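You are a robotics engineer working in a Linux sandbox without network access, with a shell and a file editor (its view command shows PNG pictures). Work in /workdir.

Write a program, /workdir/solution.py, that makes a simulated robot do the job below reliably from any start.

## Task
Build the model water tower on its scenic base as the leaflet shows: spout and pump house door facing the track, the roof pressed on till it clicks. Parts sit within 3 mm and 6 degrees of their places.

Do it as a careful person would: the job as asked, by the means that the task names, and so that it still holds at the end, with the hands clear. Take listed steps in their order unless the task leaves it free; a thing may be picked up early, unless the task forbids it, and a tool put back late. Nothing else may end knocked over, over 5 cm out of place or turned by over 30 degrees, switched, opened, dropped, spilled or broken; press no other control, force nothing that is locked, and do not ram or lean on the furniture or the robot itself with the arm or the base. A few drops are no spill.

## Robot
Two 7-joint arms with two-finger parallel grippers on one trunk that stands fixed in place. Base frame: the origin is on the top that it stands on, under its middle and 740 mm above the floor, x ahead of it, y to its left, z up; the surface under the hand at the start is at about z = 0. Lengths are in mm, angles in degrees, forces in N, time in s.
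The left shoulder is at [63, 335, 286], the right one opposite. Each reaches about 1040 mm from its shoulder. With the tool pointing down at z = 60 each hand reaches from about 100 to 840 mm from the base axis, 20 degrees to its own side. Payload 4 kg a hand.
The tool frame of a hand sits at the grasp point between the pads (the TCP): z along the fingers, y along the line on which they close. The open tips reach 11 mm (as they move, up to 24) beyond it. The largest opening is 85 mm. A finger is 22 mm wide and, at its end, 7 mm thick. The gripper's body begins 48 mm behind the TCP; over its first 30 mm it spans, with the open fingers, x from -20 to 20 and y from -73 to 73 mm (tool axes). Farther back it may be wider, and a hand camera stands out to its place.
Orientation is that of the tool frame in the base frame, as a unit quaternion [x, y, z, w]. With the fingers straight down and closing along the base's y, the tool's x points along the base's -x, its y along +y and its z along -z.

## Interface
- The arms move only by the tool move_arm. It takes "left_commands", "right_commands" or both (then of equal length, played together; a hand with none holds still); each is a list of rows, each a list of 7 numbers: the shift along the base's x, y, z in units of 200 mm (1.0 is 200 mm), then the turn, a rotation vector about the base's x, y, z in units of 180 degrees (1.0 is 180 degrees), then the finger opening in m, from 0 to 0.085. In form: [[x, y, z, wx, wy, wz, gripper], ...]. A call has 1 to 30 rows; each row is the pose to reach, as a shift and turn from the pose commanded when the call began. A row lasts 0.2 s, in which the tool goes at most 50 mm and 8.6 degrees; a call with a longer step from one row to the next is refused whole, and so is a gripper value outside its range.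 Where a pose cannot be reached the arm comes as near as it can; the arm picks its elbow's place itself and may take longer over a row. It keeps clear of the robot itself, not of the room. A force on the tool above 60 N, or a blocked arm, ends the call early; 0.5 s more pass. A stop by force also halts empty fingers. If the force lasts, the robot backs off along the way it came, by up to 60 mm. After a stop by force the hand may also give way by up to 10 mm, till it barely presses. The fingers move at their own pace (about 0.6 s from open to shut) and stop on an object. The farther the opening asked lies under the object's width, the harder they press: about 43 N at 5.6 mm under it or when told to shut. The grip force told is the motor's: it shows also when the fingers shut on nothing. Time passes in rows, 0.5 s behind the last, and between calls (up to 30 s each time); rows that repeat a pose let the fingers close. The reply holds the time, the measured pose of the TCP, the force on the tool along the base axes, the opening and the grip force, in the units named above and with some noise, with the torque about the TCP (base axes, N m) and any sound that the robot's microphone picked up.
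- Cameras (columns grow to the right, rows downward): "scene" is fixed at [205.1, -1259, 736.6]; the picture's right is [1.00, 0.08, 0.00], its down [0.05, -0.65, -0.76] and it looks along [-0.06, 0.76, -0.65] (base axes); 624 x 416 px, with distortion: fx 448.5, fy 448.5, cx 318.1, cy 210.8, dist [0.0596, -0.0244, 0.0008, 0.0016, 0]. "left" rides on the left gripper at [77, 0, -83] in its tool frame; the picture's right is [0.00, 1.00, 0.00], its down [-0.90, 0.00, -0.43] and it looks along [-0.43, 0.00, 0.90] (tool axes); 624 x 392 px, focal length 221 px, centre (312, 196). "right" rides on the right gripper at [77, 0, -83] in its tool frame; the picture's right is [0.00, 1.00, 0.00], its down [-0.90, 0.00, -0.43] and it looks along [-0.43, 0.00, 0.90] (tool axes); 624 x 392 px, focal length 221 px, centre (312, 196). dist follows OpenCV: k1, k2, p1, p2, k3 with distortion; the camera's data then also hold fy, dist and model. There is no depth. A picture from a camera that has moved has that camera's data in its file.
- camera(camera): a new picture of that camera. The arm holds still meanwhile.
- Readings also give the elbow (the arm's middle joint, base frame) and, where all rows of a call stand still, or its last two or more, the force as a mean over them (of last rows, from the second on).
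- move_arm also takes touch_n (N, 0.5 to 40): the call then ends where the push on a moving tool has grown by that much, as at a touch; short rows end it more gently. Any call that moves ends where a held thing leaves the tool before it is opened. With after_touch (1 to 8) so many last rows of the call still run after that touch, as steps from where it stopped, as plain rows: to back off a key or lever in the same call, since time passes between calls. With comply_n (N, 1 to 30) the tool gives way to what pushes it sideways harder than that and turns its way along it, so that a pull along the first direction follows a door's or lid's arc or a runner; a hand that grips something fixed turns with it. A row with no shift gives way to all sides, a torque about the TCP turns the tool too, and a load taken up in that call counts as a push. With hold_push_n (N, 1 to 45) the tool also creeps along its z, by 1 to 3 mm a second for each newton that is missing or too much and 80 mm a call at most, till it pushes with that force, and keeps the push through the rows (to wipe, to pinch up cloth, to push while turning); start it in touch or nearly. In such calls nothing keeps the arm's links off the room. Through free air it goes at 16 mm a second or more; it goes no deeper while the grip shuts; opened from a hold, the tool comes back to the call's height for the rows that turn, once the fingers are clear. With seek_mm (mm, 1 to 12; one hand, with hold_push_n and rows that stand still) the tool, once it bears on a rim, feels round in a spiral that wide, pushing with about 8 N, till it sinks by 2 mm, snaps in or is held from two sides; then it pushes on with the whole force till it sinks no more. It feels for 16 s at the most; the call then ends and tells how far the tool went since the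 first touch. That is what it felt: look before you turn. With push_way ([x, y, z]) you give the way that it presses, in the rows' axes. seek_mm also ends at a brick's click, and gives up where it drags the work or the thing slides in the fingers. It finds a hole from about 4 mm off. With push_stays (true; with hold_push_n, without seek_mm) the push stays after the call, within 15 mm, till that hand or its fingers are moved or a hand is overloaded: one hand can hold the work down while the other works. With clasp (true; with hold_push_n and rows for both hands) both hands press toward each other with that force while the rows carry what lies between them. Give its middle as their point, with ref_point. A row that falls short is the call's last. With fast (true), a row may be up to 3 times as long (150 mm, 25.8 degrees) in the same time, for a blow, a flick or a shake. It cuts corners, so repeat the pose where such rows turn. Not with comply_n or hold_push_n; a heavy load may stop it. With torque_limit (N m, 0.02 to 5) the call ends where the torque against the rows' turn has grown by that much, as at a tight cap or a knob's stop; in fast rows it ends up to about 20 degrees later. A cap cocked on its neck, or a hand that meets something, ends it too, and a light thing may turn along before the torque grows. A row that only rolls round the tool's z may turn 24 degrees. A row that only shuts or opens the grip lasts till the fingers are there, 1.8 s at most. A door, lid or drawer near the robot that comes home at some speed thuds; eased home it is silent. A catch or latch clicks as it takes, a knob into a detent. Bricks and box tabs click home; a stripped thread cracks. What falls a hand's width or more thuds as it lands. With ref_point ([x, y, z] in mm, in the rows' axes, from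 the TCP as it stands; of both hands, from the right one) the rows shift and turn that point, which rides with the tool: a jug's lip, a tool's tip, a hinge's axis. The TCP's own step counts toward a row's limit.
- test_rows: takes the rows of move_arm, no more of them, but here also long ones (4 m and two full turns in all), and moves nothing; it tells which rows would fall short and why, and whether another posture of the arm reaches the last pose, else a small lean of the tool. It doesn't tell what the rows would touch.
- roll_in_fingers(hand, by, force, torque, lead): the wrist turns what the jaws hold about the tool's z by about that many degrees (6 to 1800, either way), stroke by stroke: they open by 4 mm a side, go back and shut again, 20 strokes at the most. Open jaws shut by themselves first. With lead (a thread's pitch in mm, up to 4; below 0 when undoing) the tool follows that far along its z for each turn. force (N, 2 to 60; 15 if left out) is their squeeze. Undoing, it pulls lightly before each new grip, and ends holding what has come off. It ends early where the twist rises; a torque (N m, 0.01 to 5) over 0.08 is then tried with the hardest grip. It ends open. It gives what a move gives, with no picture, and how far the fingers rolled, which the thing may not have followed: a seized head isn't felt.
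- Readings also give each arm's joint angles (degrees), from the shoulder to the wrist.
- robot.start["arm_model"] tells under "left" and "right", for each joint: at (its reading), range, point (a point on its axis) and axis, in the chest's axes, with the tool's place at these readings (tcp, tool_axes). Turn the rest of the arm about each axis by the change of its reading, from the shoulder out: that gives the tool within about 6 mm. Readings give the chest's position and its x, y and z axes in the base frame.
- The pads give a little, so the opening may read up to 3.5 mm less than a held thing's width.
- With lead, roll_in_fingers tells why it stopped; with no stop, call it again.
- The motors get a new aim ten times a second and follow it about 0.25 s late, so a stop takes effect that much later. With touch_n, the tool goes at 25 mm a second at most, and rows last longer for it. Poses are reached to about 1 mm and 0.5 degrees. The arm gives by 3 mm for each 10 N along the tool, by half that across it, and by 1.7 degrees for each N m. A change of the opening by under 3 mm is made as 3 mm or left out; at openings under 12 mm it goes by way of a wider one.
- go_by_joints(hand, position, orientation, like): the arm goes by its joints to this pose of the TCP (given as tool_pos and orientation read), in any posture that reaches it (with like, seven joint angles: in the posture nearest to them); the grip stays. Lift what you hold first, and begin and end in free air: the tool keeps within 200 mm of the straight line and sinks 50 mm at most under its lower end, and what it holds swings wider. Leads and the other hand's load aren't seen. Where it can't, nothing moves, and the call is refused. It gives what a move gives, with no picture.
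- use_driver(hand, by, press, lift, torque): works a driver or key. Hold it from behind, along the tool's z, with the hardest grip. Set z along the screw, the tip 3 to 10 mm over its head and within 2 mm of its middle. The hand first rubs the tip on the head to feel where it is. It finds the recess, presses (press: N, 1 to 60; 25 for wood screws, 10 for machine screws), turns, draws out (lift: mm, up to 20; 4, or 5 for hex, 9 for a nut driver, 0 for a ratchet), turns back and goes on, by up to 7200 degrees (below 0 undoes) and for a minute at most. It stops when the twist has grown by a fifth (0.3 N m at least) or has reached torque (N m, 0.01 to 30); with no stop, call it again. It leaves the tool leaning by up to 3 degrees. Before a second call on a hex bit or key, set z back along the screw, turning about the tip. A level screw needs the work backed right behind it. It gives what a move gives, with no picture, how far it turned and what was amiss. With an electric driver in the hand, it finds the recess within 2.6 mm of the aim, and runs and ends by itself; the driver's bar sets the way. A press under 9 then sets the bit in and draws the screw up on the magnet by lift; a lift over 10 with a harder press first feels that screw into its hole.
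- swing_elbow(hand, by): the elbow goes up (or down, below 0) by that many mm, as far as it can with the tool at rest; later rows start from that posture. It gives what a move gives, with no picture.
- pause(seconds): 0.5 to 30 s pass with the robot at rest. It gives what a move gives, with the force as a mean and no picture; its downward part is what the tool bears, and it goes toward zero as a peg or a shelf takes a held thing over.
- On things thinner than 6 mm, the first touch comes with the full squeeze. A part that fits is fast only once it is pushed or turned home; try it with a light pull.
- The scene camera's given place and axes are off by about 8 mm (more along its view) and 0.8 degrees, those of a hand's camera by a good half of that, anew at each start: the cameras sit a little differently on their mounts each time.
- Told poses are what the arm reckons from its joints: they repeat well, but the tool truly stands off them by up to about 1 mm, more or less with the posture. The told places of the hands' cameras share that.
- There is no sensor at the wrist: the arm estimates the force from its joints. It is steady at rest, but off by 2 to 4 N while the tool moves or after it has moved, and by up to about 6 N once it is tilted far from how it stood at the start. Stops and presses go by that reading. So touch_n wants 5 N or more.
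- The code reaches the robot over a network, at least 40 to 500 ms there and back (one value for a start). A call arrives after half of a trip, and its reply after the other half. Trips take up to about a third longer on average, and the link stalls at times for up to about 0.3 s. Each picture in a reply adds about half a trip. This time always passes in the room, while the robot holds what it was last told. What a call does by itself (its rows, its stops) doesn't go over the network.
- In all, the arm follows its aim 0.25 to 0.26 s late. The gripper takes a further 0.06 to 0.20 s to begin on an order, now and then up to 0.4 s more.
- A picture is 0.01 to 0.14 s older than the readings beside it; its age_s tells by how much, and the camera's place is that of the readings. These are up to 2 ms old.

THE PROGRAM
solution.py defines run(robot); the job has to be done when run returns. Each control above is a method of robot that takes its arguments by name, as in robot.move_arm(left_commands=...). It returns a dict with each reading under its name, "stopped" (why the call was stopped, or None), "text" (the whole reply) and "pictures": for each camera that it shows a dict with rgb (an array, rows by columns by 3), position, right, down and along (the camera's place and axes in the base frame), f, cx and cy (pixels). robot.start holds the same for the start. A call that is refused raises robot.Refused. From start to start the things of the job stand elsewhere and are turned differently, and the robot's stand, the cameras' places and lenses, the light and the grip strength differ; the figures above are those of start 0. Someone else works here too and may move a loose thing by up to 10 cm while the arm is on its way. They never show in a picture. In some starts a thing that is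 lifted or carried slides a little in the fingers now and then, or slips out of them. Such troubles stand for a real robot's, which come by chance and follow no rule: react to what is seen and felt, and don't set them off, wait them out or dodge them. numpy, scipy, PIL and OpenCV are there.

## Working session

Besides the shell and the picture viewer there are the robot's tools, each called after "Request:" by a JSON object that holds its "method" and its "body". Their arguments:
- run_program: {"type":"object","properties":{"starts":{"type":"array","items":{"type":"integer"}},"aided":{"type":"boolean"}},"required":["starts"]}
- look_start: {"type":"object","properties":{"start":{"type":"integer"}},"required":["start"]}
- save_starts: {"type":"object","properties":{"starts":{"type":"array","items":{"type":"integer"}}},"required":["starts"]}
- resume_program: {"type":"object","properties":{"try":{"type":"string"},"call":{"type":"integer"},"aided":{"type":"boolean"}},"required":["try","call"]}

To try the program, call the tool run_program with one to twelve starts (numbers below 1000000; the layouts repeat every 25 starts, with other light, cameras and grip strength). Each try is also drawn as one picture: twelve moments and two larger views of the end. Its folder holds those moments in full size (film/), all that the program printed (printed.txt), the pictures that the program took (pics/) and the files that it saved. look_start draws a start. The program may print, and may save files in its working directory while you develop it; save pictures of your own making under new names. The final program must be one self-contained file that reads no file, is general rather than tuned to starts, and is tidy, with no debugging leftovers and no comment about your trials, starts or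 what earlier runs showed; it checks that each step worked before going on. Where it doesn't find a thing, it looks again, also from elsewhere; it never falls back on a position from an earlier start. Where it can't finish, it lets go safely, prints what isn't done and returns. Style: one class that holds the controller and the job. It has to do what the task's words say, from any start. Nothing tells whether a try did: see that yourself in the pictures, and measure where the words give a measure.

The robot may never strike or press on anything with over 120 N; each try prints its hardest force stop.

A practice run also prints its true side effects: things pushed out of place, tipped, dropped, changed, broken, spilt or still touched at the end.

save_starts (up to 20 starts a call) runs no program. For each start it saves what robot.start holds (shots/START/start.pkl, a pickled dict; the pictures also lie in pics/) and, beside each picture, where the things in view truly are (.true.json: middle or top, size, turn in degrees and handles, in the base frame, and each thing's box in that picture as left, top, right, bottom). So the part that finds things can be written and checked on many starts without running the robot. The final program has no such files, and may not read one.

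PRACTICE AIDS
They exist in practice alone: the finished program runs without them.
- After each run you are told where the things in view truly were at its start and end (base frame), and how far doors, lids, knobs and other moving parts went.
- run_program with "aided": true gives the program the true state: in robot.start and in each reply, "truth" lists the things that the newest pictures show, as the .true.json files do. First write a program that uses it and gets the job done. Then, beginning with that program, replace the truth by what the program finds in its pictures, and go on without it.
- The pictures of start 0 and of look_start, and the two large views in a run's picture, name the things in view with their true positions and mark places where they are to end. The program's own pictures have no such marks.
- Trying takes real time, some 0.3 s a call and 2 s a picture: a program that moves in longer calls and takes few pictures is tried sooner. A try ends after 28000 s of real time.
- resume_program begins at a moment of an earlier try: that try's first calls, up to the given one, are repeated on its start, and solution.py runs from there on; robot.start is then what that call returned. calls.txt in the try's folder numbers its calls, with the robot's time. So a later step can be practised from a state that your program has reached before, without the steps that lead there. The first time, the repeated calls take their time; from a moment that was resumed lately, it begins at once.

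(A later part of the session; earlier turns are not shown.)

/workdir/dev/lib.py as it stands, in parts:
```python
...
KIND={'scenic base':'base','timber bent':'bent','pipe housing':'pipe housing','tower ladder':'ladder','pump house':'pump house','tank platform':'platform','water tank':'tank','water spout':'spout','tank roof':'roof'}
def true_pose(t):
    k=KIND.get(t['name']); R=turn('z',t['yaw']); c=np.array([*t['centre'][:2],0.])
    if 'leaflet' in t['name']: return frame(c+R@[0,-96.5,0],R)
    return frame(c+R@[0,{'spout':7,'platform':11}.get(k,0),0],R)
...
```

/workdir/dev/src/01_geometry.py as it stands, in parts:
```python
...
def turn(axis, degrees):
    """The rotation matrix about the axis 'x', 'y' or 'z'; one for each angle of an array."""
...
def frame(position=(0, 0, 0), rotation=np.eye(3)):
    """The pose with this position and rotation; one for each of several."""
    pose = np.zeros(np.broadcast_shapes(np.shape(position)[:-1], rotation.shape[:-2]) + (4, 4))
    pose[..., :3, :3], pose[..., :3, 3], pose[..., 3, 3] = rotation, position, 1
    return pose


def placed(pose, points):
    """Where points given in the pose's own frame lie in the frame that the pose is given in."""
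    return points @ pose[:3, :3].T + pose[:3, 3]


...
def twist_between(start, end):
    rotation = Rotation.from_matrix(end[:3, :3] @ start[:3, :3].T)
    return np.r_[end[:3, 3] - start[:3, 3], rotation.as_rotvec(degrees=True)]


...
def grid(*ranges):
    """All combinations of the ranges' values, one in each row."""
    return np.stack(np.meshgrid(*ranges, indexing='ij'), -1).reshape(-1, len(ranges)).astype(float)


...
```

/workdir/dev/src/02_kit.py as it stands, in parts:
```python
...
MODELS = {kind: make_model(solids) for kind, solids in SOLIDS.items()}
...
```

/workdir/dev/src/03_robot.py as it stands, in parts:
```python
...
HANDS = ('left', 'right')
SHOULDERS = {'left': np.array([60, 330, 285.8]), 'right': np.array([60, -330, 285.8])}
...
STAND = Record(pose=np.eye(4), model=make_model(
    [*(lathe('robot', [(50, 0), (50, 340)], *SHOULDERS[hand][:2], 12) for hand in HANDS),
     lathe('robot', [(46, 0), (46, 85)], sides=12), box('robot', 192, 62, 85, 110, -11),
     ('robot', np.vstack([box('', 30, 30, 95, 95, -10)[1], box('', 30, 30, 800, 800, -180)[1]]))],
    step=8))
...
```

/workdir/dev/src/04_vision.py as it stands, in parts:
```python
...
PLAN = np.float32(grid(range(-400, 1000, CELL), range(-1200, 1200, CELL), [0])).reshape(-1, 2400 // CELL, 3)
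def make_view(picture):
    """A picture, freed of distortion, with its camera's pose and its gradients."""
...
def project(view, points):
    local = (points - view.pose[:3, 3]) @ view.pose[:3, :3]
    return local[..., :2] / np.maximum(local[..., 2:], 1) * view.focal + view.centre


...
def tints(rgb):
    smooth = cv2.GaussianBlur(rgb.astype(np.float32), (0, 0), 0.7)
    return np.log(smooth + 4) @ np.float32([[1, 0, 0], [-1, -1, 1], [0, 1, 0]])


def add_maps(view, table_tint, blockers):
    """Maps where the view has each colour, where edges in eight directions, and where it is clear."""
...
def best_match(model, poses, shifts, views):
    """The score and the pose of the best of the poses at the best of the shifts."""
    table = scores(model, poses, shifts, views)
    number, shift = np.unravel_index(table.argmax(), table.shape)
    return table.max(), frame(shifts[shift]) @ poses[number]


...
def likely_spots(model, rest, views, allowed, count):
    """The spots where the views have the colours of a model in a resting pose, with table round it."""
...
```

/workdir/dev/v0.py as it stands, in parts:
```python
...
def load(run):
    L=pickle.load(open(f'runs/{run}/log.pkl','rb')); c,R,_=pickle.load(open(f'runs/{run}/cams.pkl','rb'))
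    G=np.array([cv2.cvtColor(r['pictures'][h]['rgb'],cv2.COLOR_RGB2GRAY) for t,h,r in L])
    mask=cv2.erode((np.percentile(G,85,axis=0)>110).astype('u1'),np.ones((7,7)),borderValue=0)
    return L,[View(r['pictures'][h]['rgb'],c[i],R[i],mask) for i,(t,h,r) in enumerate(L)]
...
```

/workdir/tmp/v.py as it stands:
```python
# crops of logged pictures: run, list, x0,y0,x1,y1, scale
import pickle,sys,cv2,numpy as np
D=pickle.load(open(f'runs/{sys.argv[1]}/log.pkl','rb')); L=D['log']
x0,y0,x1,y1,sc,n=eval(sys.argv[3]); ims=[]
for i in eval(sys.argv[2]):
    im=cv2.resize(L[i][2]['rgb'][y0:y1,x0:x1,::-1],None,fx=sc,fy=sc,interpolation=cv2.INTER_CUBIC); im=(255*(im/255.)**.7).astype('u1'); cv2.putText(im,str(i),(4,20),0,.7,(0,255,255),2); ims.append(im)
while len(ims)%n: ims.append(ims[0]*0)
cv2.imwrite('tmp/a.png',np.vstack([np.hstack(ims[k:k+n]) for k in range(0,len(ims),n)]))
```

Request:
{"method": "run_program", "body": {"starts": [1,3,18,20], "aided": true}}

```text
start 1: the program ran to its end; ended at 459 s after 276 calls; force stops 0; side effects: none; picture: runs/013_start1/film.png
truly, at the start (base frame, mm): scenic base middle [370.0, 399.0, 11.0], turned -45.0 degrees; timber bent middle [468.0, 439.0, 34.0], turned -139.0 degrees; timber bent middle [542.0, 468.0, 34.0], turned -154.0 degrees; pipe housing middle [416.0, 701.0, 31.0], turned 177.0 degrees; tower ladder middle [186.0, 432.0, 59.0], turned -147.0 degrees; pump house middle [267.0, 114.0, 26.0], turned -101.0 degrees; tank platform middle [421.0, 529.0, 8.0], turned -129.0 degrees; water tank middle [215.0, 234.0, 25.0], turned -34.0 degrees; water spout middle [233.0, 400.0, 25.0], turned -127.0 degrees; tank roof middle [205.0, 538.0, 16.0], turned 73.0 degrees; thumb nut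 middle [468.0, 624.0, 7.0], turned 45.0 degrees; white spacer middle [501.0, 660.0, 19.0], turned -135.0 degrees; track curve middle [611.0, 537.0, 20.0], turned -135.0 degrees; white spacer middle [535.0, 694.0, 19.0], turned -135.0 degrees; track curve middle [656.0, 582.0, 20.0], turned -135.0 degrees; white spacer middle [569.0, 728.0, 19.0], turned -135.0 degrees
truly, at the end (base frame, mm): scenic base middle [370.0, 399.0, 11.0], turned -45.0 degrees; timber bent middle [347.0, 448.0, 48.0], turned -45.0 degrees; timber bent middle [383.0, 411.0, 48.0], turned -45.0 degrees; pipe housing middle [368.0, 427.0, 45.0], turned -45.0 degrees; tower ladder middle [332.0, 463.0, 73.0], turned -45.0 degrees; pump house middle [427.0, 373.0, 40.0], turned -45.0 degrees; tank platform middle [351.0, 429.0, 84.0], turned -45.0 degrees; water tank middle [359.0, 437.0, 109.0], turned 71.0 degrees; water spout middle [304.0, 421.0, 25.0], turned -97.0 degrees; tank roof middle [371.0, 423.0, 150.0], turned 151.0 degrees; water tower leaflet middle [571.0, 189.0, 133.0], turned -135.0 degrees; track curve middle [611.0, 537.0, 20.0], turned -135.0 degrees; thumb nut middle [468.0, 624.0, 7.0], turned 45.0 degrees; white spacer middle [501.0, 660.0, 19.0], turned -135.0 degrees; track curve middle [656.0, 582.0, 20.0], turned -135.0 degrees; white spacer middle [535.0, 694.0, 19.0], turned -135.0 degrees

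start 3: the program ran to its end; ended at 520 s after 292 calls; force stops 0; side effects: wt house broken; picture: runs/013_start3/film.png
truly, at the start (base frame, mm): scenic base middle [239.0, -410.0, 11.0], turned -79.0 degrees; timber bent middle [354.0, -256.0, 34.0], turned -106.0 degrees; timber bent middle [260.0, -163.0, 34.0], turned -92.0 degrees; pipe housing middle [124.0, -210.0, 31.0], turned 65.0 degrees; tower ladder middle [318.0, -616.0, 59.0], turned -103.0 degrees; pump house middle [270.0, -557.0, 26.0], turned 102.0 degrees; tank platform middle [374.0, -371.0, 8.0], turned 14.0 degrees; water tank middle [230.0, -667.0, 25.0], turned -168.0 degrees; water spout middle [283.0, -225.0, 25.0], turned -163.0 degrees; tank roof middle [348.0, -687.0, 16.0], turned 127.0 degrees; track curve middle [352.0, -89.0, 20.0], turned -90.0 degrees; track curve middle [352.0, -25.0, 20.0], turned -90.0 degrees; track curve middle [352.0, 39.0, 20.0], turned -90.0 degrees; white spacer middle [187.0, -79.0, 19.0], turned -90.0 degrees; white spacer middle [187.0, -31.0, 19.0], turned -90.0 degrees; thumb nut middle [189.0, -128.0, 7.0], turned 90.0 degrees
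truly, at the end (base frame, mm): scenic base middle [239.0, -410.0, 11.0], turned -79.0 degrees; timber bent middle [248.0, -362.0, 48.0], turned 101.0 degrees; timber bent middle [257.0, -407.0, 48.0], turned 101.0 degrees; pipe housing middle [252.0, -385.0, 45.0], turned -79.0 degrees; tower ladder middle [243.0, -336.0, 73.0], turned 101.0 degrees; pump house middle [-11651.0, 2545.0, -60714.0], turned 102.0 degrees; tank platform middle [242.0, -386.0, 83.0], turned -79.0 degrees; water tank middle [253.0, -384.0, 109.0], turned 9.0 degrees; water spout middle [207.0, -393.0, 109.0], turned -79.0 degrees; tank roof middle [253.0, -384.0, 144.0], turned -110.0 degrees; water tower leaflet middle [569.0, -416.0, 133.0], turned -102.0 degrees; thumb nut middle [189.0, -128.0, 7.0], turned 90.0 degrees; track curve middle [352.0, -89.0, 20.0], turned -90.0 degrees; white spacer middle [187.0, -79.0, 19.0], turned -90.0 degrees

start 18: the program ran to its end; ended at 487 s after 287 calls; force stops 0; side effects: none; picture: runs/013_start18/film.png
truly, at the start (base frame, mm): scenic base middle [332.0, -416.0, 11.0], turned -98.0 degrees; timber bent middle [328.0, -246.0, 34.0], turned -81.0 degrees; timber bent middle [324.0, -192.0, 34.0], turned -60.0 degrees; pipe housing middle [384.0, -253.0, 31.0], turned 44.0 degrees; tower ladder middle [182.0, -603.0, 59.0], turned -114.0 degrees; pump house middle [203.0, -449.0, 26.0], turned -134.0 degrees; tank platform middle [106.0, -115.0, 8.0], turned -171.0 degrees; water tank middle [376.0, -580.0, 25.0], turned 37.0 degrees; water spout middle [186.0, -544.0, 25.0], turned -143.0 degrees; tank roof middle [230.0, -240.0, 16.0], turned 66.0 degrees; water tower leaflet middle [563.0, -481.0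, 133.0], turned -94.0 degrees; track curve middle [352.0, -25.0, 20.0], turned -90.0 degrees; track curve middle [352.0, -89.0, 20.0], turned -90.0 degrees; track curve middle [352.0, 39.0, 20.0], turned -90.0 degrees; white spacer middle [187.0, -79.0, 19.0], turned -90.0 degrees; white spacer middle [187.0, -31.0, 19.0], turned -90.0 degrees
truly, at the end (base frame, mm): scenic base middle [332.0, -416.0, 11.0], turned -98.0 degrees; timber bent middle [357.0, -375.0, 48.0], turned -98.0 degrees; timber bent middle [350.0, -420.0, 48.0], turned -98.0 degrees; pipe housing middle [383.0, -287.0, 31.0], turned 89.0 degrees; tower ladder middle [361.0, -348.0, 73.0], turned -98.0 degrees; pump house middle [346.0, -477.0, 40.0], turned -99.0 degrees; tank platform middle [105.0, -116.0, 8.0], turned -172.0 degrees; water tank middle [355.0, -398.0, 101.0], turned 157.0 degrees; water spout middle [291.0, -405.0, 24.0], turned -70.0 degrees; tank roof middle [355.0, -398.0, 136.0], turned 55.0 degrees; water tower leaflet middle [563.0, -481.0, 133.0], turned -94.0 degrees; track curve middle [352.0, -89.0, 20.0], turned -90.0 degrees; thumb nut middle [189.0, -128.0, 7.0], turned 90.0 degrees

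start 20: the program ran to its end; ended at 405 s after 278 calls; force stops 0; side effects: none; picture: runs/013_start20/film.png
truly, at the start (base frame, mm): scenic base middle [319.0, 402.0, 11.0], turned 46.0 degrees; timber bent middle [425.0, 527.0, 34.0], turned -154.0 degrees; timber bent middle [509.0, 518.0, 34.0], turned -115.0 degrees; pipe housing middle [254.0, 579.0, 31.0], turned 71.0 degrees; tower ladder middle [129.0, 253.0, 59.0], turned -165.0 degrees; pump house middle [92.0, 434.0, 26.0], turned 90.0 degrees; tank platform middle [181.0, 476.0, 8.0], turned -59.0 degrees; water tank middle [360.0, 588.0, 25.0], turned -170.0 degrees; water spout middle [487.0, 380.0, 25.0], turned 11.0 degrees; tank roof middle [287.0, 185.0, 16.0], turned 169.0 degrees; water tower leaflet middle [500.0, 159.0, 133.0], turned -130.0 degrees; thumb nut middle [468.0, 624.0, 7.0], turned 45.0 degrees; white spacer middle [501.0, 660.0, 19.0], turned -135.0 degrees; white spacer middle [535.0, 694.0, 19.0], turned -135.0 degrees
truly, at the end (base frame, mm): scenic base middle [319.0, 402.0, 11.0], turned 46.0 degrees; timber bent middle [276.0, 382.0, 48.0], turned -134.0 degrees; timber bent middle [307.0, 415.0, 48.0], turned 46.0 degrees; pipe housing middle [291.0, 399.0, 45.0], turned 137.0 degrees; tower ladder middle [257.0, 363.0, 73.0], turned -133.0 degrees; pump house middle [177.0, 484.0, 26.0], turned 98.0 degrees; tank platform middle [299.0, 392.0, 83.0], turned 46.0 degrees; water tank middle [291.0, 399.0, 109.0], turned 136.0 degrees; water spout middle [325.0, 367.0, 109.0], turned 46.0 degrees; tank roof middle [291.0, 399.0, 144.0], turned -115.0 degrees; thumb nut middle [468.0, 624.0, 7.0], turned 45.0 degrees; white spacer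 middle [501.0, 660.0, 19.0], turned -135.0 degrees; track curve middle [611.0, 537.0, 20.0], turned -135.0 degrees; white spacer middle [535.0, 694.0, 19.0], turned -135.0 degrees; water tower leaflet middle [500.0, 159.0, 133.0], turned -130.0 degrees; track curve middle [656.0, 582.0, 20.0], turned -135.0 degrees
```

```bash
cd /workdir && cat > tmp/lg.sh <<'E'
#!/bin/sh
# run, pattern
grep -E "$2" runs/$1/log.txt | sed -E 's/ +/ /g; s/\[ /[/g; s/ \]/]/g; s/stopped in row/STOP/; s/\(left hand\)|\(right hand\)//; s/the force on the tool changed by as mu.*\[\] \[\]/touch/' | cut -c1-${3:-170}
E
chmod +x tmp/lg.sh; tmp/lg.sh 013_start3 "PLAN|held|up|down|press|#|REF"
```

```text
PLAN bent 52 5 [-3.1 0. 67.5] 19.999999999999993
33 9 held bent [0.16, 0.95, 0.13, 0.1, 0.16, 0.26] [-0.2 -0. 0. 0. -0. -0.3] tilt 0 F [0.3 0.3 1.5] gap 51.5 44.1
37 11 up bent 0 [-0.6 0.2 0.5 0. -0. -0.3] tilt 0 F [-0.1 0. 0.4] gap 51.5 44.5
 # 48 move_arm STOP 8 : touch
48 14 down bent [0.54, 0.52, -0.08, -0.06, 0.06, -0.23] [0.3 -0.4 -0.1 0.1 -0.1 0.] tilt 0 F [0.7 0.3 0.9] gap 51.5 44.9
PLAN bent 52 2 [1.6 0. 67.9] 10.000000000000012
66 20 held bent [0.7, 0.31, 0.19, -0.01, -0.05, -0.07] [0.1 0.1 0. -0. 0. -0.] tilt 0 F [-0.5 0. 1.6] gap 51.5 44.4
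70 22 up bent 0 [-0.4 -0. 0.1 0. -0. 0.1] tilt 0 F [0.2 -0.2 -0.2] gap 51.5 44.0
 # 80 move_arm STOP 8 : touch
80 25 down bent [-0.08, 0.27, -0.15, 0.17, -0.1, 0.08] [0.2 -0.7 -0.1 0.1 0.3 -0.2] tilt 0 F [-0.2 -0.9 1.3] gap 51.5 44.3
PLAN pipe housing 18 10 [-5.8 0. 72.9] 19.999999999999993
97 31 held pipe housing [-0.45, 0.62, -0.07, -0.16, 0.06, 0.17] [-0.3 0.5 -0. 0.3 -0.1 -0.1] tilt 1 F [-1.5 0. 0.8] gap 18.2 45.0
101 33 up pipe housing 0 [0.1 1.1 0.6 -0.4 -0.1 -0.2] tilt 1 F [-1.2 1.1 -0.7] gap 18.2 44.5
 # 113 move_arm STOP 6 : touch
113 36 down pipe housing [-0.93, 0.05, -5.86, 0.06, 0.07, -0.02] [1.1 -0.1 0.6 -0.1 0.1 -0.3] tilt 1 F [0.9 0.5 1.7] gap 18.2 45.2
PLAN platform 58 10 [0. 3.2 23.] 10.000000000000012
128 42 held platform [0.08, 0.29, 0.43, -0.13, -0.04, -0.19] [-0.3 -0. -0. -0. 0.1 0.2] tilt 0 F [0.1 0.8 1.6] gap 58.1 44.6
132 44 up platform 0 [-0. -0.3 -0.1 -0. 0.1 0.1] tilt 0 F [-0.3 -1.2 -0.4] gap 58.1 45.0
139 47 down platform [-1.08, -0.34, -0.18, 0.06, -0.2, -0.08] [0.5 -0.4 -0. -0.1 0.2 -0.1] tilt 0 F [-1.2 0.7 10.1] gap 58.1 44.5
PLAN tank 54.6 1 [-1.1 0. 42.4] 10.000000000000012
156 53 held tank [0.51, 0.96, 0.65, 0.14, 0.19, -0.1] [0.5 0.1 -0.1 -0.1 0.2 0.6] tilt 0 F [-0.4 -0.4 3.4] gap 54.8 44.8
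160 55 up tank 0 [0.1 -0.3 0.1 -0.1 0. 0.6] tilt 0 F [-0.6 0.5 0.4] gap 54.8 44.9
 # 170 move_arm STOP 8 : touch
170 58 down tank [-0.5, -0.87, -0.43, 0.5, -0.07, 0.12] [-0.2 -0.1 0.2 -0. -0.8 0.8] tilt 0 F [0.9 0.9 1.8] gap 54.8 44.5
PLAN roof 13.2 2 [0. 0. 42.1] 0.0
186 64 held roof [-0.18, 0.16, 0.41, -0.1, -0.06, 0.02] [-0.3 -1.1 0. 0.1 0. -0.6] tilt 0 F [0.5 -0.1 1.] gap 12.9 44.9
190 66 up roof 0 [-0.2 -1. 0.6 -0. 0.1 -0.7] tilt 0 F [-0.4 0.6 -0.6] gap 12.9 45.0
 # 199 move_arm STOP 7 : touch
199 69 down roof [0.01, 0.1, -1.37, 0.05, 0.11, 0.05] [0.6 0.5 0.2 -0.2 -0. -0.2] tilt 0 F [1. 0.1 1.7] gap 12.9 45.0
 # 200 move_arm STOP 8 : the force on the tool changed by as muc ['heard: snap'] ['heard']
200 69 press roof [-0.49, 0.1, -0.37, 0.16, 0.23, 0.05] [1.2 0.4 0.2 -0.4 0. -0.2] tilt 0 F [-0.5 -1.4 1.9] gap 12.9 44.8
PLAN spout 20 11 [-0. -1.2 56.2] 19.999999999999993
216 75 held spout [-0.09, 0.28, 0.18, 0.21, -0.11, 0.14] [0.6 0.3 -0. -0. 0.1 0.5] tilt 0 F [1.4 0.7 0.2] gap 20.1 45.1
220 77 up spout 0 [-0.2 -0.2 0.7 -0.1 0.1 0.6] tilt 0 F [0.1 1.1 -1.8] gap 20.1 44.4
228 80 down spout [0.28, 0.44, 0.84, -0.05, -0.23, 0.04] [0.6 0.2 -0.1 0. 0.1 0.8] tilt 0 F [0.4 0.2 7.2] gap 20.1 44.7
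PLAN ladder 15.1 6 [2.8 0. 124.8] 10.000000000000012
245 86 held ladder [-0.04, 0.76, 0.2, -0.14, -0.02, -0.15] [-0.4 0.1 -0. 0. 0.1 -0.6] tilt 0 F [-0.2 0. 1.4] gap 14.9 44.9
249 88 up ladder 0 [0.2 0.4 0.7 -0.1 -0.1 -0.6] tilt 1 F [0. -0.1 -0.3] gap 14.9 45.4
 # 258 move_arm STOP 8 : touch
258 91 down ladder [-0.59, 0.67, -0.28, -0.06, -0.09, 0.26] [0.4 -0.2 -0. 0. -0. -0.7] tilt 0 F [-0.6 -0.3 2.2] gap 14.9 44.2
PLAN pump house 36 9 [-3.5 0. 48.4] 10.000000000000012
 # 272 move_arm ['heard: crash'] ['heard']
273 97 held pump house [0.27, 0.2, -0.08, -0.24, 0.08, -0.04] [11920.4 -3102.6 60740. -0.1 0.2 -0.1] tilt 0 F [0.7 0.7 1.3] gap 0.0 35.6
277 99 up pump house 0 [11921.1 -3102.4 60875.3 -0. 0.1 -0.1] tilt 0 F [-0.6 0.3 -0.8] gap 0.0 36.1
287 102 down pump house [0.0, 0.36, 2.81, 0.02, 0.29, -0.23] [11923. -3007.7 60750.9 -0.6 0. 179.] tilt 0 F [0.8 -0.6 0.1] gap 0.0 35.9
```

```bash
cd /workdir && tmp/lg.sh 013_start1 "PLAN|down|press|#|REF" | head -24; echo; tmp/lg.sh 013_start18 "housing|platform|#" | head -50
```

```text
PLAN bent 52 0 [0. 0. 68.1] 0.0
 # 40 move_arm STOP 8 : touch
40 14 down bent [0.16, -0.2, -0.11, 0.09, -0.04, -0.05] [0.3 0.2 -0.1 -0.1 0.1 1.] tilt 0 F [-1. 0.3 1.] gap 51.8 25.5
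PLAN bent 52 0 [0. 0. 68.1] 0.0
66 25 down bent [-0.3, 0.1, 0.32, -0.02, 0.15, -0.23] [0.8 -0.7 -0.3 0. -0.1 0.2] tilt 0 F [-3.1 1.1 8.6] gap 51.5 26.2
PLAN pipe housing 18 3 [0. 0. 67.] 0.0
 # 95 move_arm STOP 8 : touch
95 36 down pipe housing [-0.36, 0.04, 0.57, -0.02, 0.19, -0.08] [0.7 -0.1 -0.3 -0. -0.1 -0.] tilt 0 F [-2.3 -1.4 2.7] gap 17.9 25.7
PLAN platform 58 5 [0. 0. 21.3] 0.0
 # 124 move_arm STOP 7 : touch
124 47 down platform [-0.55, -0.02, 0.24, 0.1, 0.11, -0.07] [0.6 0.2 -0.1 -0.1 -0.1 -0.1] tilt 0 F [-0.9 0.3 2.1] gap 57.9 25.1
PLAN tank 54.6 4 [-2.2 0. 42.1] 19.999999999999993
155 58 down tank [-0.88, -0.1, 0.03, -0.12, -0.03, -0.06] [-0.2 0. 0.1 0.1 -0.1 5.] tilt 0 F [-1.4 1.1 8.3] gap 54.7 24.9
PLAN roof 13.2 3 [-3.3 0. 41.8] 10.000000000000012
 # 184 move_arm STOP 7 : touch
184 69 down roof [-1.54, -0.22, -5.82, 0.06, -0.05, 0.04] [0.5 -1.4 0. 0.1 0.1 -2.1] tilt 0 F [-3.3 1.4 2.] gap 12.8 26.3
185 69 press roof [-3.44, -1.62, -4.52, -0.02, 0.61, 0.15] [0.9 -0.9 0.7 -0.7 -0.3 -2.2] tilt 1 F [-4. -1. 29.1] gap 12.8 26.1
PLAN spout 20 9 [-0. -1.2 56.2] 19.999999999999993
 # 213 move_arm STOP 8 : touch
213 80 down spout [0.27, 1.35, -3.05, 0.0, 0.11, 0.02] [-0.3 -0.5 0.2 0. -0.1 -0.1] tilt 0 F [-1.7 -0.4 3.3] gap 19.8 25.8
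PLAN ladder 15.1 4 [-7.8 0. 115.8] 10.000000000000012
 # 241 move_arm STOP 8 : touch
241 91 down ladder [-0.44, -0.42, 0.12, 0.06, -0.13, -0.13] [0.5 -0.4 0.1 -0. 0.2 0.1] tilt 0 F [-1.1 -0.3 2.6] gap 14.7 25.1
PLAN pump house 36 2 [2.4 -0. 47.4] 10.000000000000012

PLAN pipe housing 18 3 [0. 0. 67.] 0.0
78 28 pick pipe housing 0.71 [-0.8 -0.9 0. -0. -0. 1.1] tilt 0 F [-1. 2. 0.6] gap 30.8 0.0
80 29 pick pipe housing 0.75 [-0.5 -0.6 0. 0. -0. 0.9] tilt 0 F [-1.6 1.1 0.9] gap 30.8 0.0
82 30 pick pipe housing 0.75 [-0.6 -0.4 -0. -0. -0. 0.9] tilt 0 F [-1.6 -1.1 0.5] gap 30.8 0.1
84 30 shut pipe housing 0 [-1.6 -0.4 -0. -0. -0. 0.9] tilt 1 F [-4.9 0.1 -0.9] gap 18.1 22.9
85 31 held pipe housing [0.1, 0.84, 0.34, -0.1, -0.05, 0.14] [-1. -1.1 0. -0.1 -0.1 1.] tilt 1 F [-4.9 0.1 -0.9] gap 18.1 22.9
87 32 lift pipe housing 0 [-1.2 -1.1 -0.7 -0.1 -0.1 1.] tilt 1 F [-2.5 2.5 0.2] gap 18.1 23.0
89 33 up pipe housing 0 [-1.2 -0.9 0.3 -0.1 -0.1 0.] tilt 1 F [-1.8 1.2 -1.2] gap 18.1 22.6
 # 90 go_by_joints stopped : the held thing left the tool; the commanded pose ['heard: thud'] ['heard']
93 34 load pipe housing 0 [-31.4 -110. 135.3 -0.4 -0.3 -7.4] tilt 0 F [-1.4 0.9 -0.4] gap 0.0 18.6
95 35 load pipe housing 0 [-31.4 -110. 41.2 -0.1 -0.3 -7.4] tilt 0 F [-0.7 0.7 1.4] gap 0.0 18.9
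97 36 load pipe housing 0 [-31.9 -110.7 24.9 -0.2 0.8 -7.5] tilt 0 F [-1.9 1.8 -1.7] gap 0.0 18.8
98 36 aimed pipe housing [-1.12, 0.38, -11.18, -0.16, 0.14, 0.09] [-29.9 -110.3 25.1 -0.2 -0.2 -7.4] tilt 0 F [-1.1 0.9 -0.9] gap 0.0 18.3
99 36 down pipe housing [-1.32, 0.58, 2.92, -0.16, 0.14, 0.09] [-29.7 -110.5 11. -0.2 -0.2 -7.4] tilt 0 F [-0.1 1.5 -0.5] gap 0.0 18.7
100 37 load pipe housing 0 [-29.7 -110.5 11. -0.2 -0.2 -7.4] tilt 0 F [-0.1 1.5 -0.5] gap 0.0 18.7
104 38 set pipe housing 0.49 [-30.3 -109.4 13.9 -0. 0.1 -8.7] tilt 0 F [-2.1 2.6 -0.7] gap 24.8 0.1
PLAN platform 20 16 [-2.9 -2.9 35.5] 10.000000000000012
109 39 pick platform 0.7 [-0.4 -0.2 -0. -0. -0. -0.4] tilt 0 F [0. 1.1 -0.1] gap 32.7 0.0
111 40 pick platform 0.7 [-0.2 -0.4 0. -0. -0. -0.1] tilt 0 F [-0.9 0.3 -0.1] gap 32.7 0.0
113 41 pick platform 0.66 [-0.3 -0.7 0. -0. -0. 0.1] tilt 0 F [0. 0.3 0.7] gap 32.7 0.1
115 41 shut platform 0 [-0.1 -0.6 0. -0. -0. 1.1] tilt 0 F [-1.1 2.1 12.4] gap 0.0 12.9
116 42 held platform [-1.08, -0.26, 4.29, -0.04, -0.1, -0.1] [0.1 -0.8 0. 0. 0. 1.] tilt 0 F [-1.1 2.1 12.4] gap 0.0 12.9
 # 117 move_arm STOP 3 : the held thing left the tool; the comma [] []
118 43 lift platform 0 [0.6 -1.2 11.4 -0.1 -0. 1.] tilt 0 F [0.6 1.6 -0.7] gap 0.0 18.2
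120 44 up platform 0 [0.7 -1.7 126.3 -0.1 -0. 1.] tilt 0 F [-2. -1.4 1.3] gap 0.0 18.4
125 45 load platform 0 [245.3 -270.3 134.7 -0.2 -0.2 73.9] tilt 0 F [-2.3 1.9 0.1] gap 0.0 18.9
127 46 load platform 0 [245.2 -270.1 102. -0.1 -0.1 73.9] tilt 0 F [-0.1 1.1 2.6] gap 0.0 18.6
129 47 load platform 0 [246.4 -271.2 85.6 -0.1 -0.1 73.9] tilt 0 F [-1. 1.6 1.1] gap 0.0 18.6
130 47 aimed platform [0.27, -0.38, -10.14, -0.06, 0.19, -0.2] [245.7 -270.3 86.1 -0.2 -0.2 73.9] tilt 0 F [-0.9 1. 1.6] gap 0.0 18.5
131 47 down platform [0.67, -0.28, 3.16, -0.12, 0.09, -0.19] [245.2 -270.3 72.7 -0.1 -0.1 73.9] tilt 0 F [-2.1 0.3 1.1] gap 0.0 18.6
132 48 load platform 0 [245.2 -270.3 72.7 -0.1 -0.1 73.9] tilt 0 F [-2.1 0.3 1.1] gap 0.0 18.6
136 49 set platform 0.33 [244.7 -270.6 75.9 -0.1 0.1 72.8] tilt 0 F [0.1 1.3 -0.2] gap 26.7 0.0
 # 188 move_arm ['heard: snap'] ['heard']
 # 251 move_arm STOP 8 : touch
```

```bash
cd /workdir && for r in 013_start1 013_start18 013_start20; do tmp/lg.sh $r "pump house|heard|left the" | grep -v "load\|lift\|aimed"; echo; done; tmp/lg.sh 013_start1 "roof"; python3 tmp/v.py 013_start3 "[95,96,97]" "202,130,422,330,2.8,3"
```

```text
PLAN pump house 36 2 [2.4 -0. 47.4] 10.000000000000012
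251 94 pick pump house 0.68 [0.8 -0.6 0. 0. 0. 0.] tilt 0 F [-0.4 2.3 0.8] gap 48.6 0.0
253 95 pick pump house 0.72 [0.9 -0.6 0. 0. 0. 0.4] tilt 0 F [-0.2 -0.6 0.7] gap 48.6 0.1
255 96 pick pump house 0.74 [0.9 -0.4 0. -0. 0. 0.4] tilt 0 F [-2.4 1.2 -0.2] gap 48.6 0.1
257 96 shut pump house 0 [-0.1 -0.4 0. -0. 0. 0.4] tilt 0 F [-2. 1.3 1.6] gap 35.5 25.9
258 97 held pump house [0.44, 0.13, -0.19, -0.26, 0.12, -0.62] [0.1 -0.4 0. -0. -0.1 -0.3] tilt 0 F [-2. 1.3 1.6] gap 35.5 25.9
262 99 up pump house 0 [-0.3 -0.1 0.6 -0. -0.1 -0.3] tilt 0 F [-2.2 2. -0.1] gap 35.5 25.7
271 102 down pump house [-0.53, 0.1, -0.03, -0.01, -0.03, 0.21] [0. 0.3 0.1 0. 0.1 -0.2] tilt 0 F [-3.5 2.3 1.2] gap 35.5 25.6
276 104 set pump house 0.67 [-0.1 -0.1 0.1 0. 0. -0.1] tilt 0 F [-1.2 1.5 1.1] gap 43.2 0.1

 # 90 go_by_joints stopped : the held thing left the tool; the commanded pose ['heard: thud'] ['heard']
 # 117 move_arm STOP 3 : the held thing left the tool; the comma [] []
 # 188 move_arm ['heard: snap'] ['heard']
PLAN pump house 36 11 [8.7 -0. 44.4] 40.00000000000001
262 94 pick pump house 0.7 [-0.3 1.1 -0. 0. -0. 0.] tilt 0 F [-4.7 1.1 1.2] gap 48.9 0.1
264 95 pick pump house 0.67 [-0.2 1.1 0. 0. -0. 0.1] tilt 0 F [-2.6 1.8 2.3] gap 48.9 0.1
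266 96 pick pump house 0.53 [0.2 1.7 0.1 -0. 0. -0.3] tilt 0 F [-2.4 1.4 1.2] gap 48.9 0.2
268 96 shut pump house 0 [-0.8 2.7 0.1 -0. 0. 0.7] tilt 0 F [-3.7 2.2 1.4] gap 35.9 23.7
269 97 held pump house [-0.05, 1.34, 0.3, -0.23, -0.1, -0.14] [0.2 1.7 0.1 -0.1 -0.1 0.4] tilt 0 F [-3.7 2.2 1.4] gap 35.9 23.7
273 99 up pump house 0 [0. 1.9 0.3 -0.1 0. 0.4] tilt 0 F [-2.8 1.2 0.6] gap 35.9 22.5
282 102 down pump house [-0.07, -0.22, 0.26, -0.03, 0.0, -0.1] [-1.4 1. -0.2 -0.1 -0.1 0.7] tilt 0 F [-4. 1.7 8.2] gap 35.9 22.9
287 104 set pump house 0.71 [-1.2 -0.7 -0. -0.1 -0.1 0.4] tilt 0 F [-2.7 1.6 -0.7] gap 42.9 0.0

 # 187 move_arm ['heard: snap'] ['heard']
PLAN pump house 36 8 [6.8 -0. 45.8] 29.999999999999993
253 94 pick pump house 0.65 [-0.4 -0.1 -0. -0. -0. 0.7] tilt 0 F [0.7 0.6 0.2] gap 48.7 0.0
255 95 pick pump house 0.37 [-85.4 -50.1 -0. -0. -0. -7.3] tilt 0 F [1. 0.1 -0.4] gap 48.7 0.0
257 96 pick pump house 0.09 [-84.4 -49.8 -0. -0. -0. -6.] tilt 0 F [-0.5 -0.7 0.3] gap 48.7 0.1
259 96 shut pump house 0 [-84.4 -49.8 -0. -0. -0. -6.] tilt 0 F [-0.5 -0.2 0.] gap 0.0 19.9
260 97 held pump house [0.64, 0.6, 0.1, 0.01, -0.24, -0.17] [-84.9 -49.8 -0. 0. -0.1 -6.1] tilt 0 F [-0.5 -0.2 0.] gap 0.0 19.9
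264 99 up pump house 0 [-84.7 -49.4 134.5 0. -0.1 -6.1] tilt 0 F [0.5 0.1 -0.4] gap 0.0 20.2
273 102 down pump house [-0.36, 0.01, 2.61, -0.01, -0.12, 0.2] [166.5 -24.3 11.1 -0. 0.2 -51.7] tilt 0 F [-0.6 0.5 1.9] gap 0.0 20.6
278 104 set pump house 0.42 [166.9 -22.8 13.7 0. 0. -51.6] tilt 0 F [0.6 0.1 0.6] gap 42.8 0.1

PLAN roof 13.2 3 [-3.3 0. 41.8] 10.000000000000012
164 61 pick roof 0.72 [-0.2 0.5 -0. -0. -0. -0.4] tilt 0 F [-2.8 1.2 0.8] gap 25.6 0.1
166 62 pick roof 0.76 [-0.3 0.3 0. -0. 0. -1.7] tilt 0 F [-1.5 0.5 0.9] gap 25.6 0.0
168 63 pick roof 0.72 [-0.6 0.1 0. -0. -0. -2.6] tilt 0 F [-2.6 2. 0.2] gap 25.6 0.1
170 63 shut roof 0 [-0.6 0.1 0. -0. -0. -2.6] tilt 0 F [-0.7 0.3 4.3] gap 12.8 25.8
171 64 held roof [-0.28, 0.11, 1.23, 0.13, -0.57, 0.23] [-0.6 0.2 0. -0.1 0.1 -2.4] tilt 0 F [-0.7 0.3 4.3] gap 12.8 25.8
173 65 lift roof 0 [-0.1 -0.5 0.1 -0.3 0.3 -2.4] tilt 0 F [0. -0.9 -1.8] gap 12.8 25.9
175 66 up roof 0 [-0.7 -0.1 -0.2 -0.3 0.3 -2.4] tilt 0 F [1.3 1.3 0.] gap 12.8 25.7
178 67 load roof 0 [0.9 -1. 0.3 0.5 0.3 -2.1] tilt 0 F [-0.8 0.9 -0.4] gap 12.8 25.3
180 68 load roof 0 [0.5 -0.6 0.6 0.1 0.1 -2.1] tilt 0 F [-0.6 0.3 1.5] gap 12.8 25.6
182 69 load roof 0 [0.2 -1.1 0.1 0.1 0.1 -2.1] tilt 0 F [-0.7 -0.1 1.7] gap 12.8 25.1
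183 69 aimed roof [-0.34, 0.48, -9.92, 0.06, -0.05, 0.04] [0.3 -1.1 0.1 0.1 0.1 -2.1] tilt 0 F [-1.2 -0.6 2.1] gap 12.8 25.8
184 69 down roof [-1.54, -0.22, -5.82, 0.06, -0.05, 0.04] [0.5 -1.4 0. 0.1 0.1 -2.1] tilt 0 F [-3.3 1.4 2.] gap 12.8 26.3
185 69 press roof [-3.44, -1.62, -4.52, -0.02, 0.61, 0.15] [0.9 -0.9 0.7 -0.7 -0.3 -2.2] tilt 1 F [-4. -1. 29.1] gap 12.8 26.1
186 70 load roof 0 [0.9 -0.9 0.7 -0.7 -0.3 -2.2] tilt 1 F [-4. -1. 29.1] gap 12.8 26.1
190 71 set roof 0.33 [-1.7 1. -4.8 0. 0. -1.7] tilt 1 F [-2.3 0. -0.1] gap 20.8 0.1
```

View /workdir/tmp/a.png

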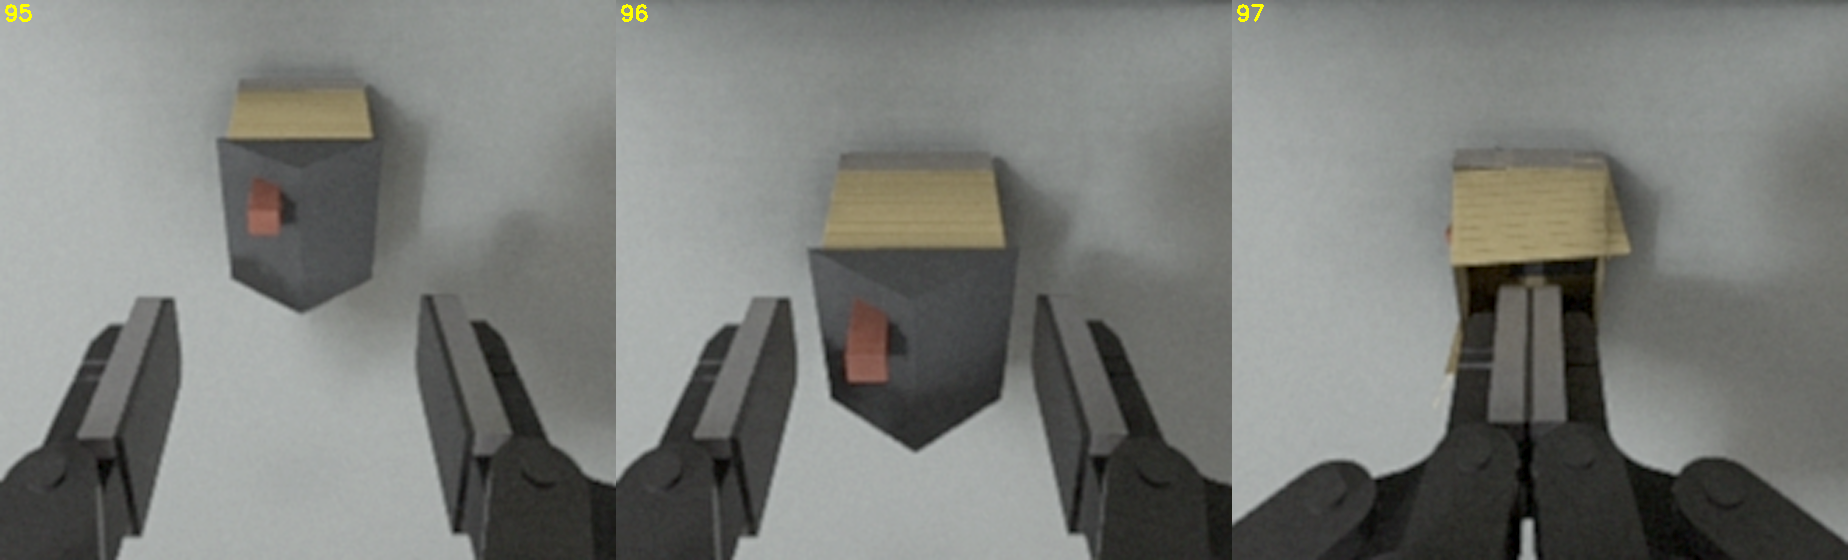

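```bash
cd /workdir && cat > tmp/tr.py <<'E'
# truth of the kit in the base's frame, printed when it changes
exec(open('dev/lib.py').read())
D=pickle.load(open(f'runs/{sys.argv[1]}/log.pkl','rb')); B=true_pose([t for t in D['truth'] if t['name']=='scenic base'][0]); last=set()
for i in eval(sys.argv[2]):
    tag,h,pic,st=D['log'][i]; out=[]
    for t in st['truth']:
        if t['name'] in KIND:
            key=(t['name'],tuple(t['centre']),t['tilt']); c=placed(inv(B),np.array(t['centre']))
            if key not in last and norm(c[:2])<130: out.append(f"{KIND[t['name']][-6:]} {c.round(1).tolist()} t{t['tilt']}")
            last.add(key)
    print(i,tag,'; '.join(out))
E
python3 tmp/tr.py 013_start1 "range(57,84)"; tmp/lg.sh 013_start1 "spout" | tail -8
```

```text
57 tank base [0.0, -0.0, 11.0] t0; bent [-44.5, 17.7, 48.0] t0; bent [0.7, 17.7, 48.0] t0; ousing [-21.9, 17.7, 45.0] t0; atform [-21.2, 7.1, 84.0] t0; tank [-22.6, 17.0, 136.0] t0
58 tank tank [-21.9, 17.7, 121.0] t0
59 tank atform [-21.2, 7.1, 83.0] t0; tank [-21.2, 18.4, 109.0] t0
60 tank 
61 roof bent [-53.0, 17.7, 49.0] t15; ousing [-21.2, 18.4, 45.0] t1; atform [-37.5, 7.8, 84.0] t1; tank [-38.2, 18.4, 109.0] t1
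62 roof 
63 roof 
64 roof 
65 roof 
66 roof 
67 roof roof [-23.3, 17.7, 189.0] t0
68 roof roof [-22.6, 18.4, 170.0] t0
69 roof roof [-22.6, 18.4, 155.0] t0
70 roof bent [-52.3, 18.4, 48.0] t15; ousing [-21.2, 18.4, 45.0] t2; atform [-37.5, 9.2, 83.0] t2; tank [-36.8, 19.8, 109.0] t2; roof [-21.9, 21.9, 149.0] t1
71 roof tank [-37.5, 19.1, 109.0] t1; roof [-20.5, 20.5, 150.0] t1
72 spout 
73 spout 
74 spout 
75 spout 
76 spout 
77 spout 
78 spout spout [-22.6, -29.7, 200.0] t0
79 spout spout [-21.2, -28.3, 136.0] t0
80 spout spout [-23.3, -29.0, 120.0] t0
81 spout ousing [-21.2, 18.4, 45.0] t0; atform [-37.5, 6.4, 85.0] t11; tank [-36.1, 13.4, 112.0] t11; spout [-21.2, -29.7, 112.0] t0; roof [-17.0, 9.9, 151.0] t11
82 spout bent [-52.3, 18.4, 48.0] t14; atform [-36.8, 7.1, 84.0] t1; tank [-36.8, 18.4, 109.0] t1; spout [-62.2, -31.1, 25.0] t82; roof [-17.7, 17.7, 150.0] t1
83 ladder 
205 77 up spout 0 [-0.2 0. -0.2 0. -0. 0.5] tilt 0 F [-1.6 1.2 -1.] gap 19.8 25.8
207 78 load spout 0 [0.3 0.4 -0.1 0. -0.1 0.] tilt 0 F [-1.2 0.7 -1.2] gap 19.8 26.2
209 79 load spout 0 [-0.3 -0.2 -0.1 -0. 0. -0.1] tilt 0 F [-1.4 -0.3 -0.1] gap 19.8 25.9
211 80 load spout 0 [-0.1 -0.5 -0.1 -0. 0. -0.1] tilt 0 F [-2.2 0.6 0.5] gap 19.8 25.9
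212 80 aimed spout [-0.53, 0.55, -10.85, 0.0, 0.11, 0.02] [0.5 -0.7 0. 0. -0.1 -0.1] tilt 0 F [-2.8 0.6 1.] gap 19.8 26.3
213 80 down spout [0.27, 1.35, -3.05, 0.0, 0.11, 0.02] [-0.3 -0.5 0.2 0. -0.1 -0.1] tilt 0 F [-1.7 -0.4 3.3] gap 19.8 25.8
214 81 load spout 0 [-0.3 -0.5 0.2 0. -0.1 -0.1] tilt 0 F [-1.7 -0.4 3.3] gap 19.8 25.8
218 82 set spout 0.12 [30.1 -18.3 79.1 0. 0. 54.3] tilt 82 F [-1.3 0.7 -0.2] gap 27.2 0.0
```

```bash
cd /workdir && cat > tmp/b1.py <<'E'
exec(open('dev/lib.py').read())
ALL=pickle.load(open('tmp/all.pkl','rb')); m=MODELS['base']
for i in sorted(ALL)[int(sys.argv[1])::2]:
    d=pickle.load(open(f'shots/{i}/start.pkl','rb')); v=make_view(d['pictures']['scene']); t=time.time()
    T=true_pose([t for t in ALL[i] if t['name']=='scenic base'][0])
    white=np.median(tints(v.rgb)[::3,::3],(0,1))
    u=project(v,T[:3,3]+grid((-130,130),(-130,130),[0])).astype(int).clip(0,v.size-1); loc=np.median(tints(v.rgb)[u[:,1].min():u[:,1].max(),u[:,0].min():u[:,0].max()],(0,1))
    add_maps(v,white,[STAND])
    allowed=np.min([norm(PLAN-SHOULDERS[h]*(1,1,0),axis=2) for h in HANDS],0)<700
    P=likely_spots(m,np.eye(4),[v],allowed,4)
    res=[best_match(m,frame(rotation=turn('z',np.arange(0,360,6))),p+grid(range(-48,49,6),range(-48,49,6),[0]),[v]) for p in P]
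    print(i,white-loc,' '.join(f'{s:.2f}@{norm(p[:2,3]-T[:2,3]):.0f}/{norm(q-T[:3,3]):.0f}/{twist_between(T,p)[5]:.0f}' for (s,p),q in zip(res,P)),round(time.time()-t,1))
E
export OMP_NUM_THREADS=1 OPENBLAS_NUM_THREADS=1; (python3 tmp/b1.py 0 > tmp/o0 2>&1 & python3 tmp/b1.py 1 > tmp/o1 2>&1; wait); cat tmp/o0 tmp/o1 | sort -n
```

```text
0 [0.05 0.   0.22] 0.51@12/9/-2 0.24@252/255/-80 0.12@432/420/82 0.34@65/114/-2 1.3
1 [0.05 0.01 0.12] 0.54@20/50/3 0.16@439/437/87 0.20@497/458/87 0.33@62/101/177 1.4
2 [ 0.05 -0.01  0.02] 0.53@14/25/3 0.28@292/296/-87 0.40@65/112/3 0.14@356/356/99 2.0
3 [ 0.03 -0.    0.05] 0.40@24/73/1 0.42@15/57/1 0.26@317/308/-41 0.24@447/434/85 1.3
4 [ 0.01  0.   -0.05] 0.53@7/9/2 0.38@54/111/-4 0.26@304/326/-4 0.21@277/262/176 1.5
6 [ 0.05 -0.01 -0.01] 0.50@1/14/2 0.26@169/190/-16 0.13@526/503/176 0.14@570/553/170 1.4
7 [0.06 0.02 0.14] 0.55@14/21/1 0.19@418/379/-95 0.13@390/458/-5 0.21@485/438/-95 1.3
8 [0.04 0.   0.21] 0.45@1/52/-1 0.25@292/310/5 0.34@25/68/-1 0.15@366/358/173 1.6
9 [ 0.03 -0.    0.02] 0.50@3/18/2 0.27@354/361/-88 0.14@330/332/92 0.14@465/426/-106 1.8
10 [ 0.05 -0.01 -0.1 ] 0.52@4/10/-2 0.14@295/313/-164 0.15@256/254/-158 0.12@420/373/46 1.5
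11 [0.04 0.02 0.36] 0.46@13/51/-0 0.26@323/320/-54 0.26@369/382/120 0.21@260/299/168 1.8
12 [ 0.06 -0.01  0.23] 0.25@295/308/12 0.44@17/21/-0 0.13@444/422/180 0.10@581/524/168 1.5
13 [ 0.02  0.   -0.06] 0.58@13/21/-1 0.38@49/98/-7 0.17@309/289/89 0.27@407/414/-91 1.6
14 [ 0.05 -0.01  0.21] 0.53@29/33/-1 0.29@406/376/53 0.35@56/104/5 0.19@417/371/173 1.7
15 [ 0.04 -0.01 -0.14] 0.49@17/42/1 0.16@299/308/-71 0.34@53/92/1 0.24@415/385/-167 1.3
16 [ 0.04 -0.01  0.05] 0.31@5/22/-4 0.23@286/247/98 0.16@435/420/-172 0.13@534/504/146 1.6
17 [0.01 0.02 0.32] 0.50@18/61/1 0.23@427/463/163 0.26@441/470/-5 0.22@326/342/-101 1.3
18 [0.05 0.   0.23] 0.50@15/14/2 0.19@494/468/-172 0.27@244/252/8 0.18@507/505/-172 1.6
19 [ 0.03 -0.    0.01] 0.54@15/46/2 0.47@16/71/2 0.27@276/286/92 0.18@429/407/-82 1.3
20 [0.03 0.01 0.18] 0.58@9/4/2 0.26@328/360/-178 0.32@57/113/2 0.24@357/399/-76 1.3
21 [ 0.05 -0.01 -0.04] 0.54@16/21/0 0.13@501/449/108 0.16@322/337/108 0.12@545/515/-48 1.3
22 [ 0.01 -0.   -0.03] 0.54@13/21/3 0.26@401/409/15 0.20@406/402/-177 0.33@64/113/-3 1.5
23 [ 0.03 -0.02 -0.01] 0.25@326/315/175 0.27@60/66/-179 0.13@387/365/-23 0.24@68/108/-5 1.3
24 [ 0.05 -0.01  0.15] 0.46@24/29/-3 0.26@331/331/3 0.12@343/341/177 0.11@479/453/153 1.4
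30 [ 0.02 -0.   -0.15] 0.53@6/18/-1 0.25@442/448/167 0.17@212/199/-1 0.25@437/398/-103 1.4
```

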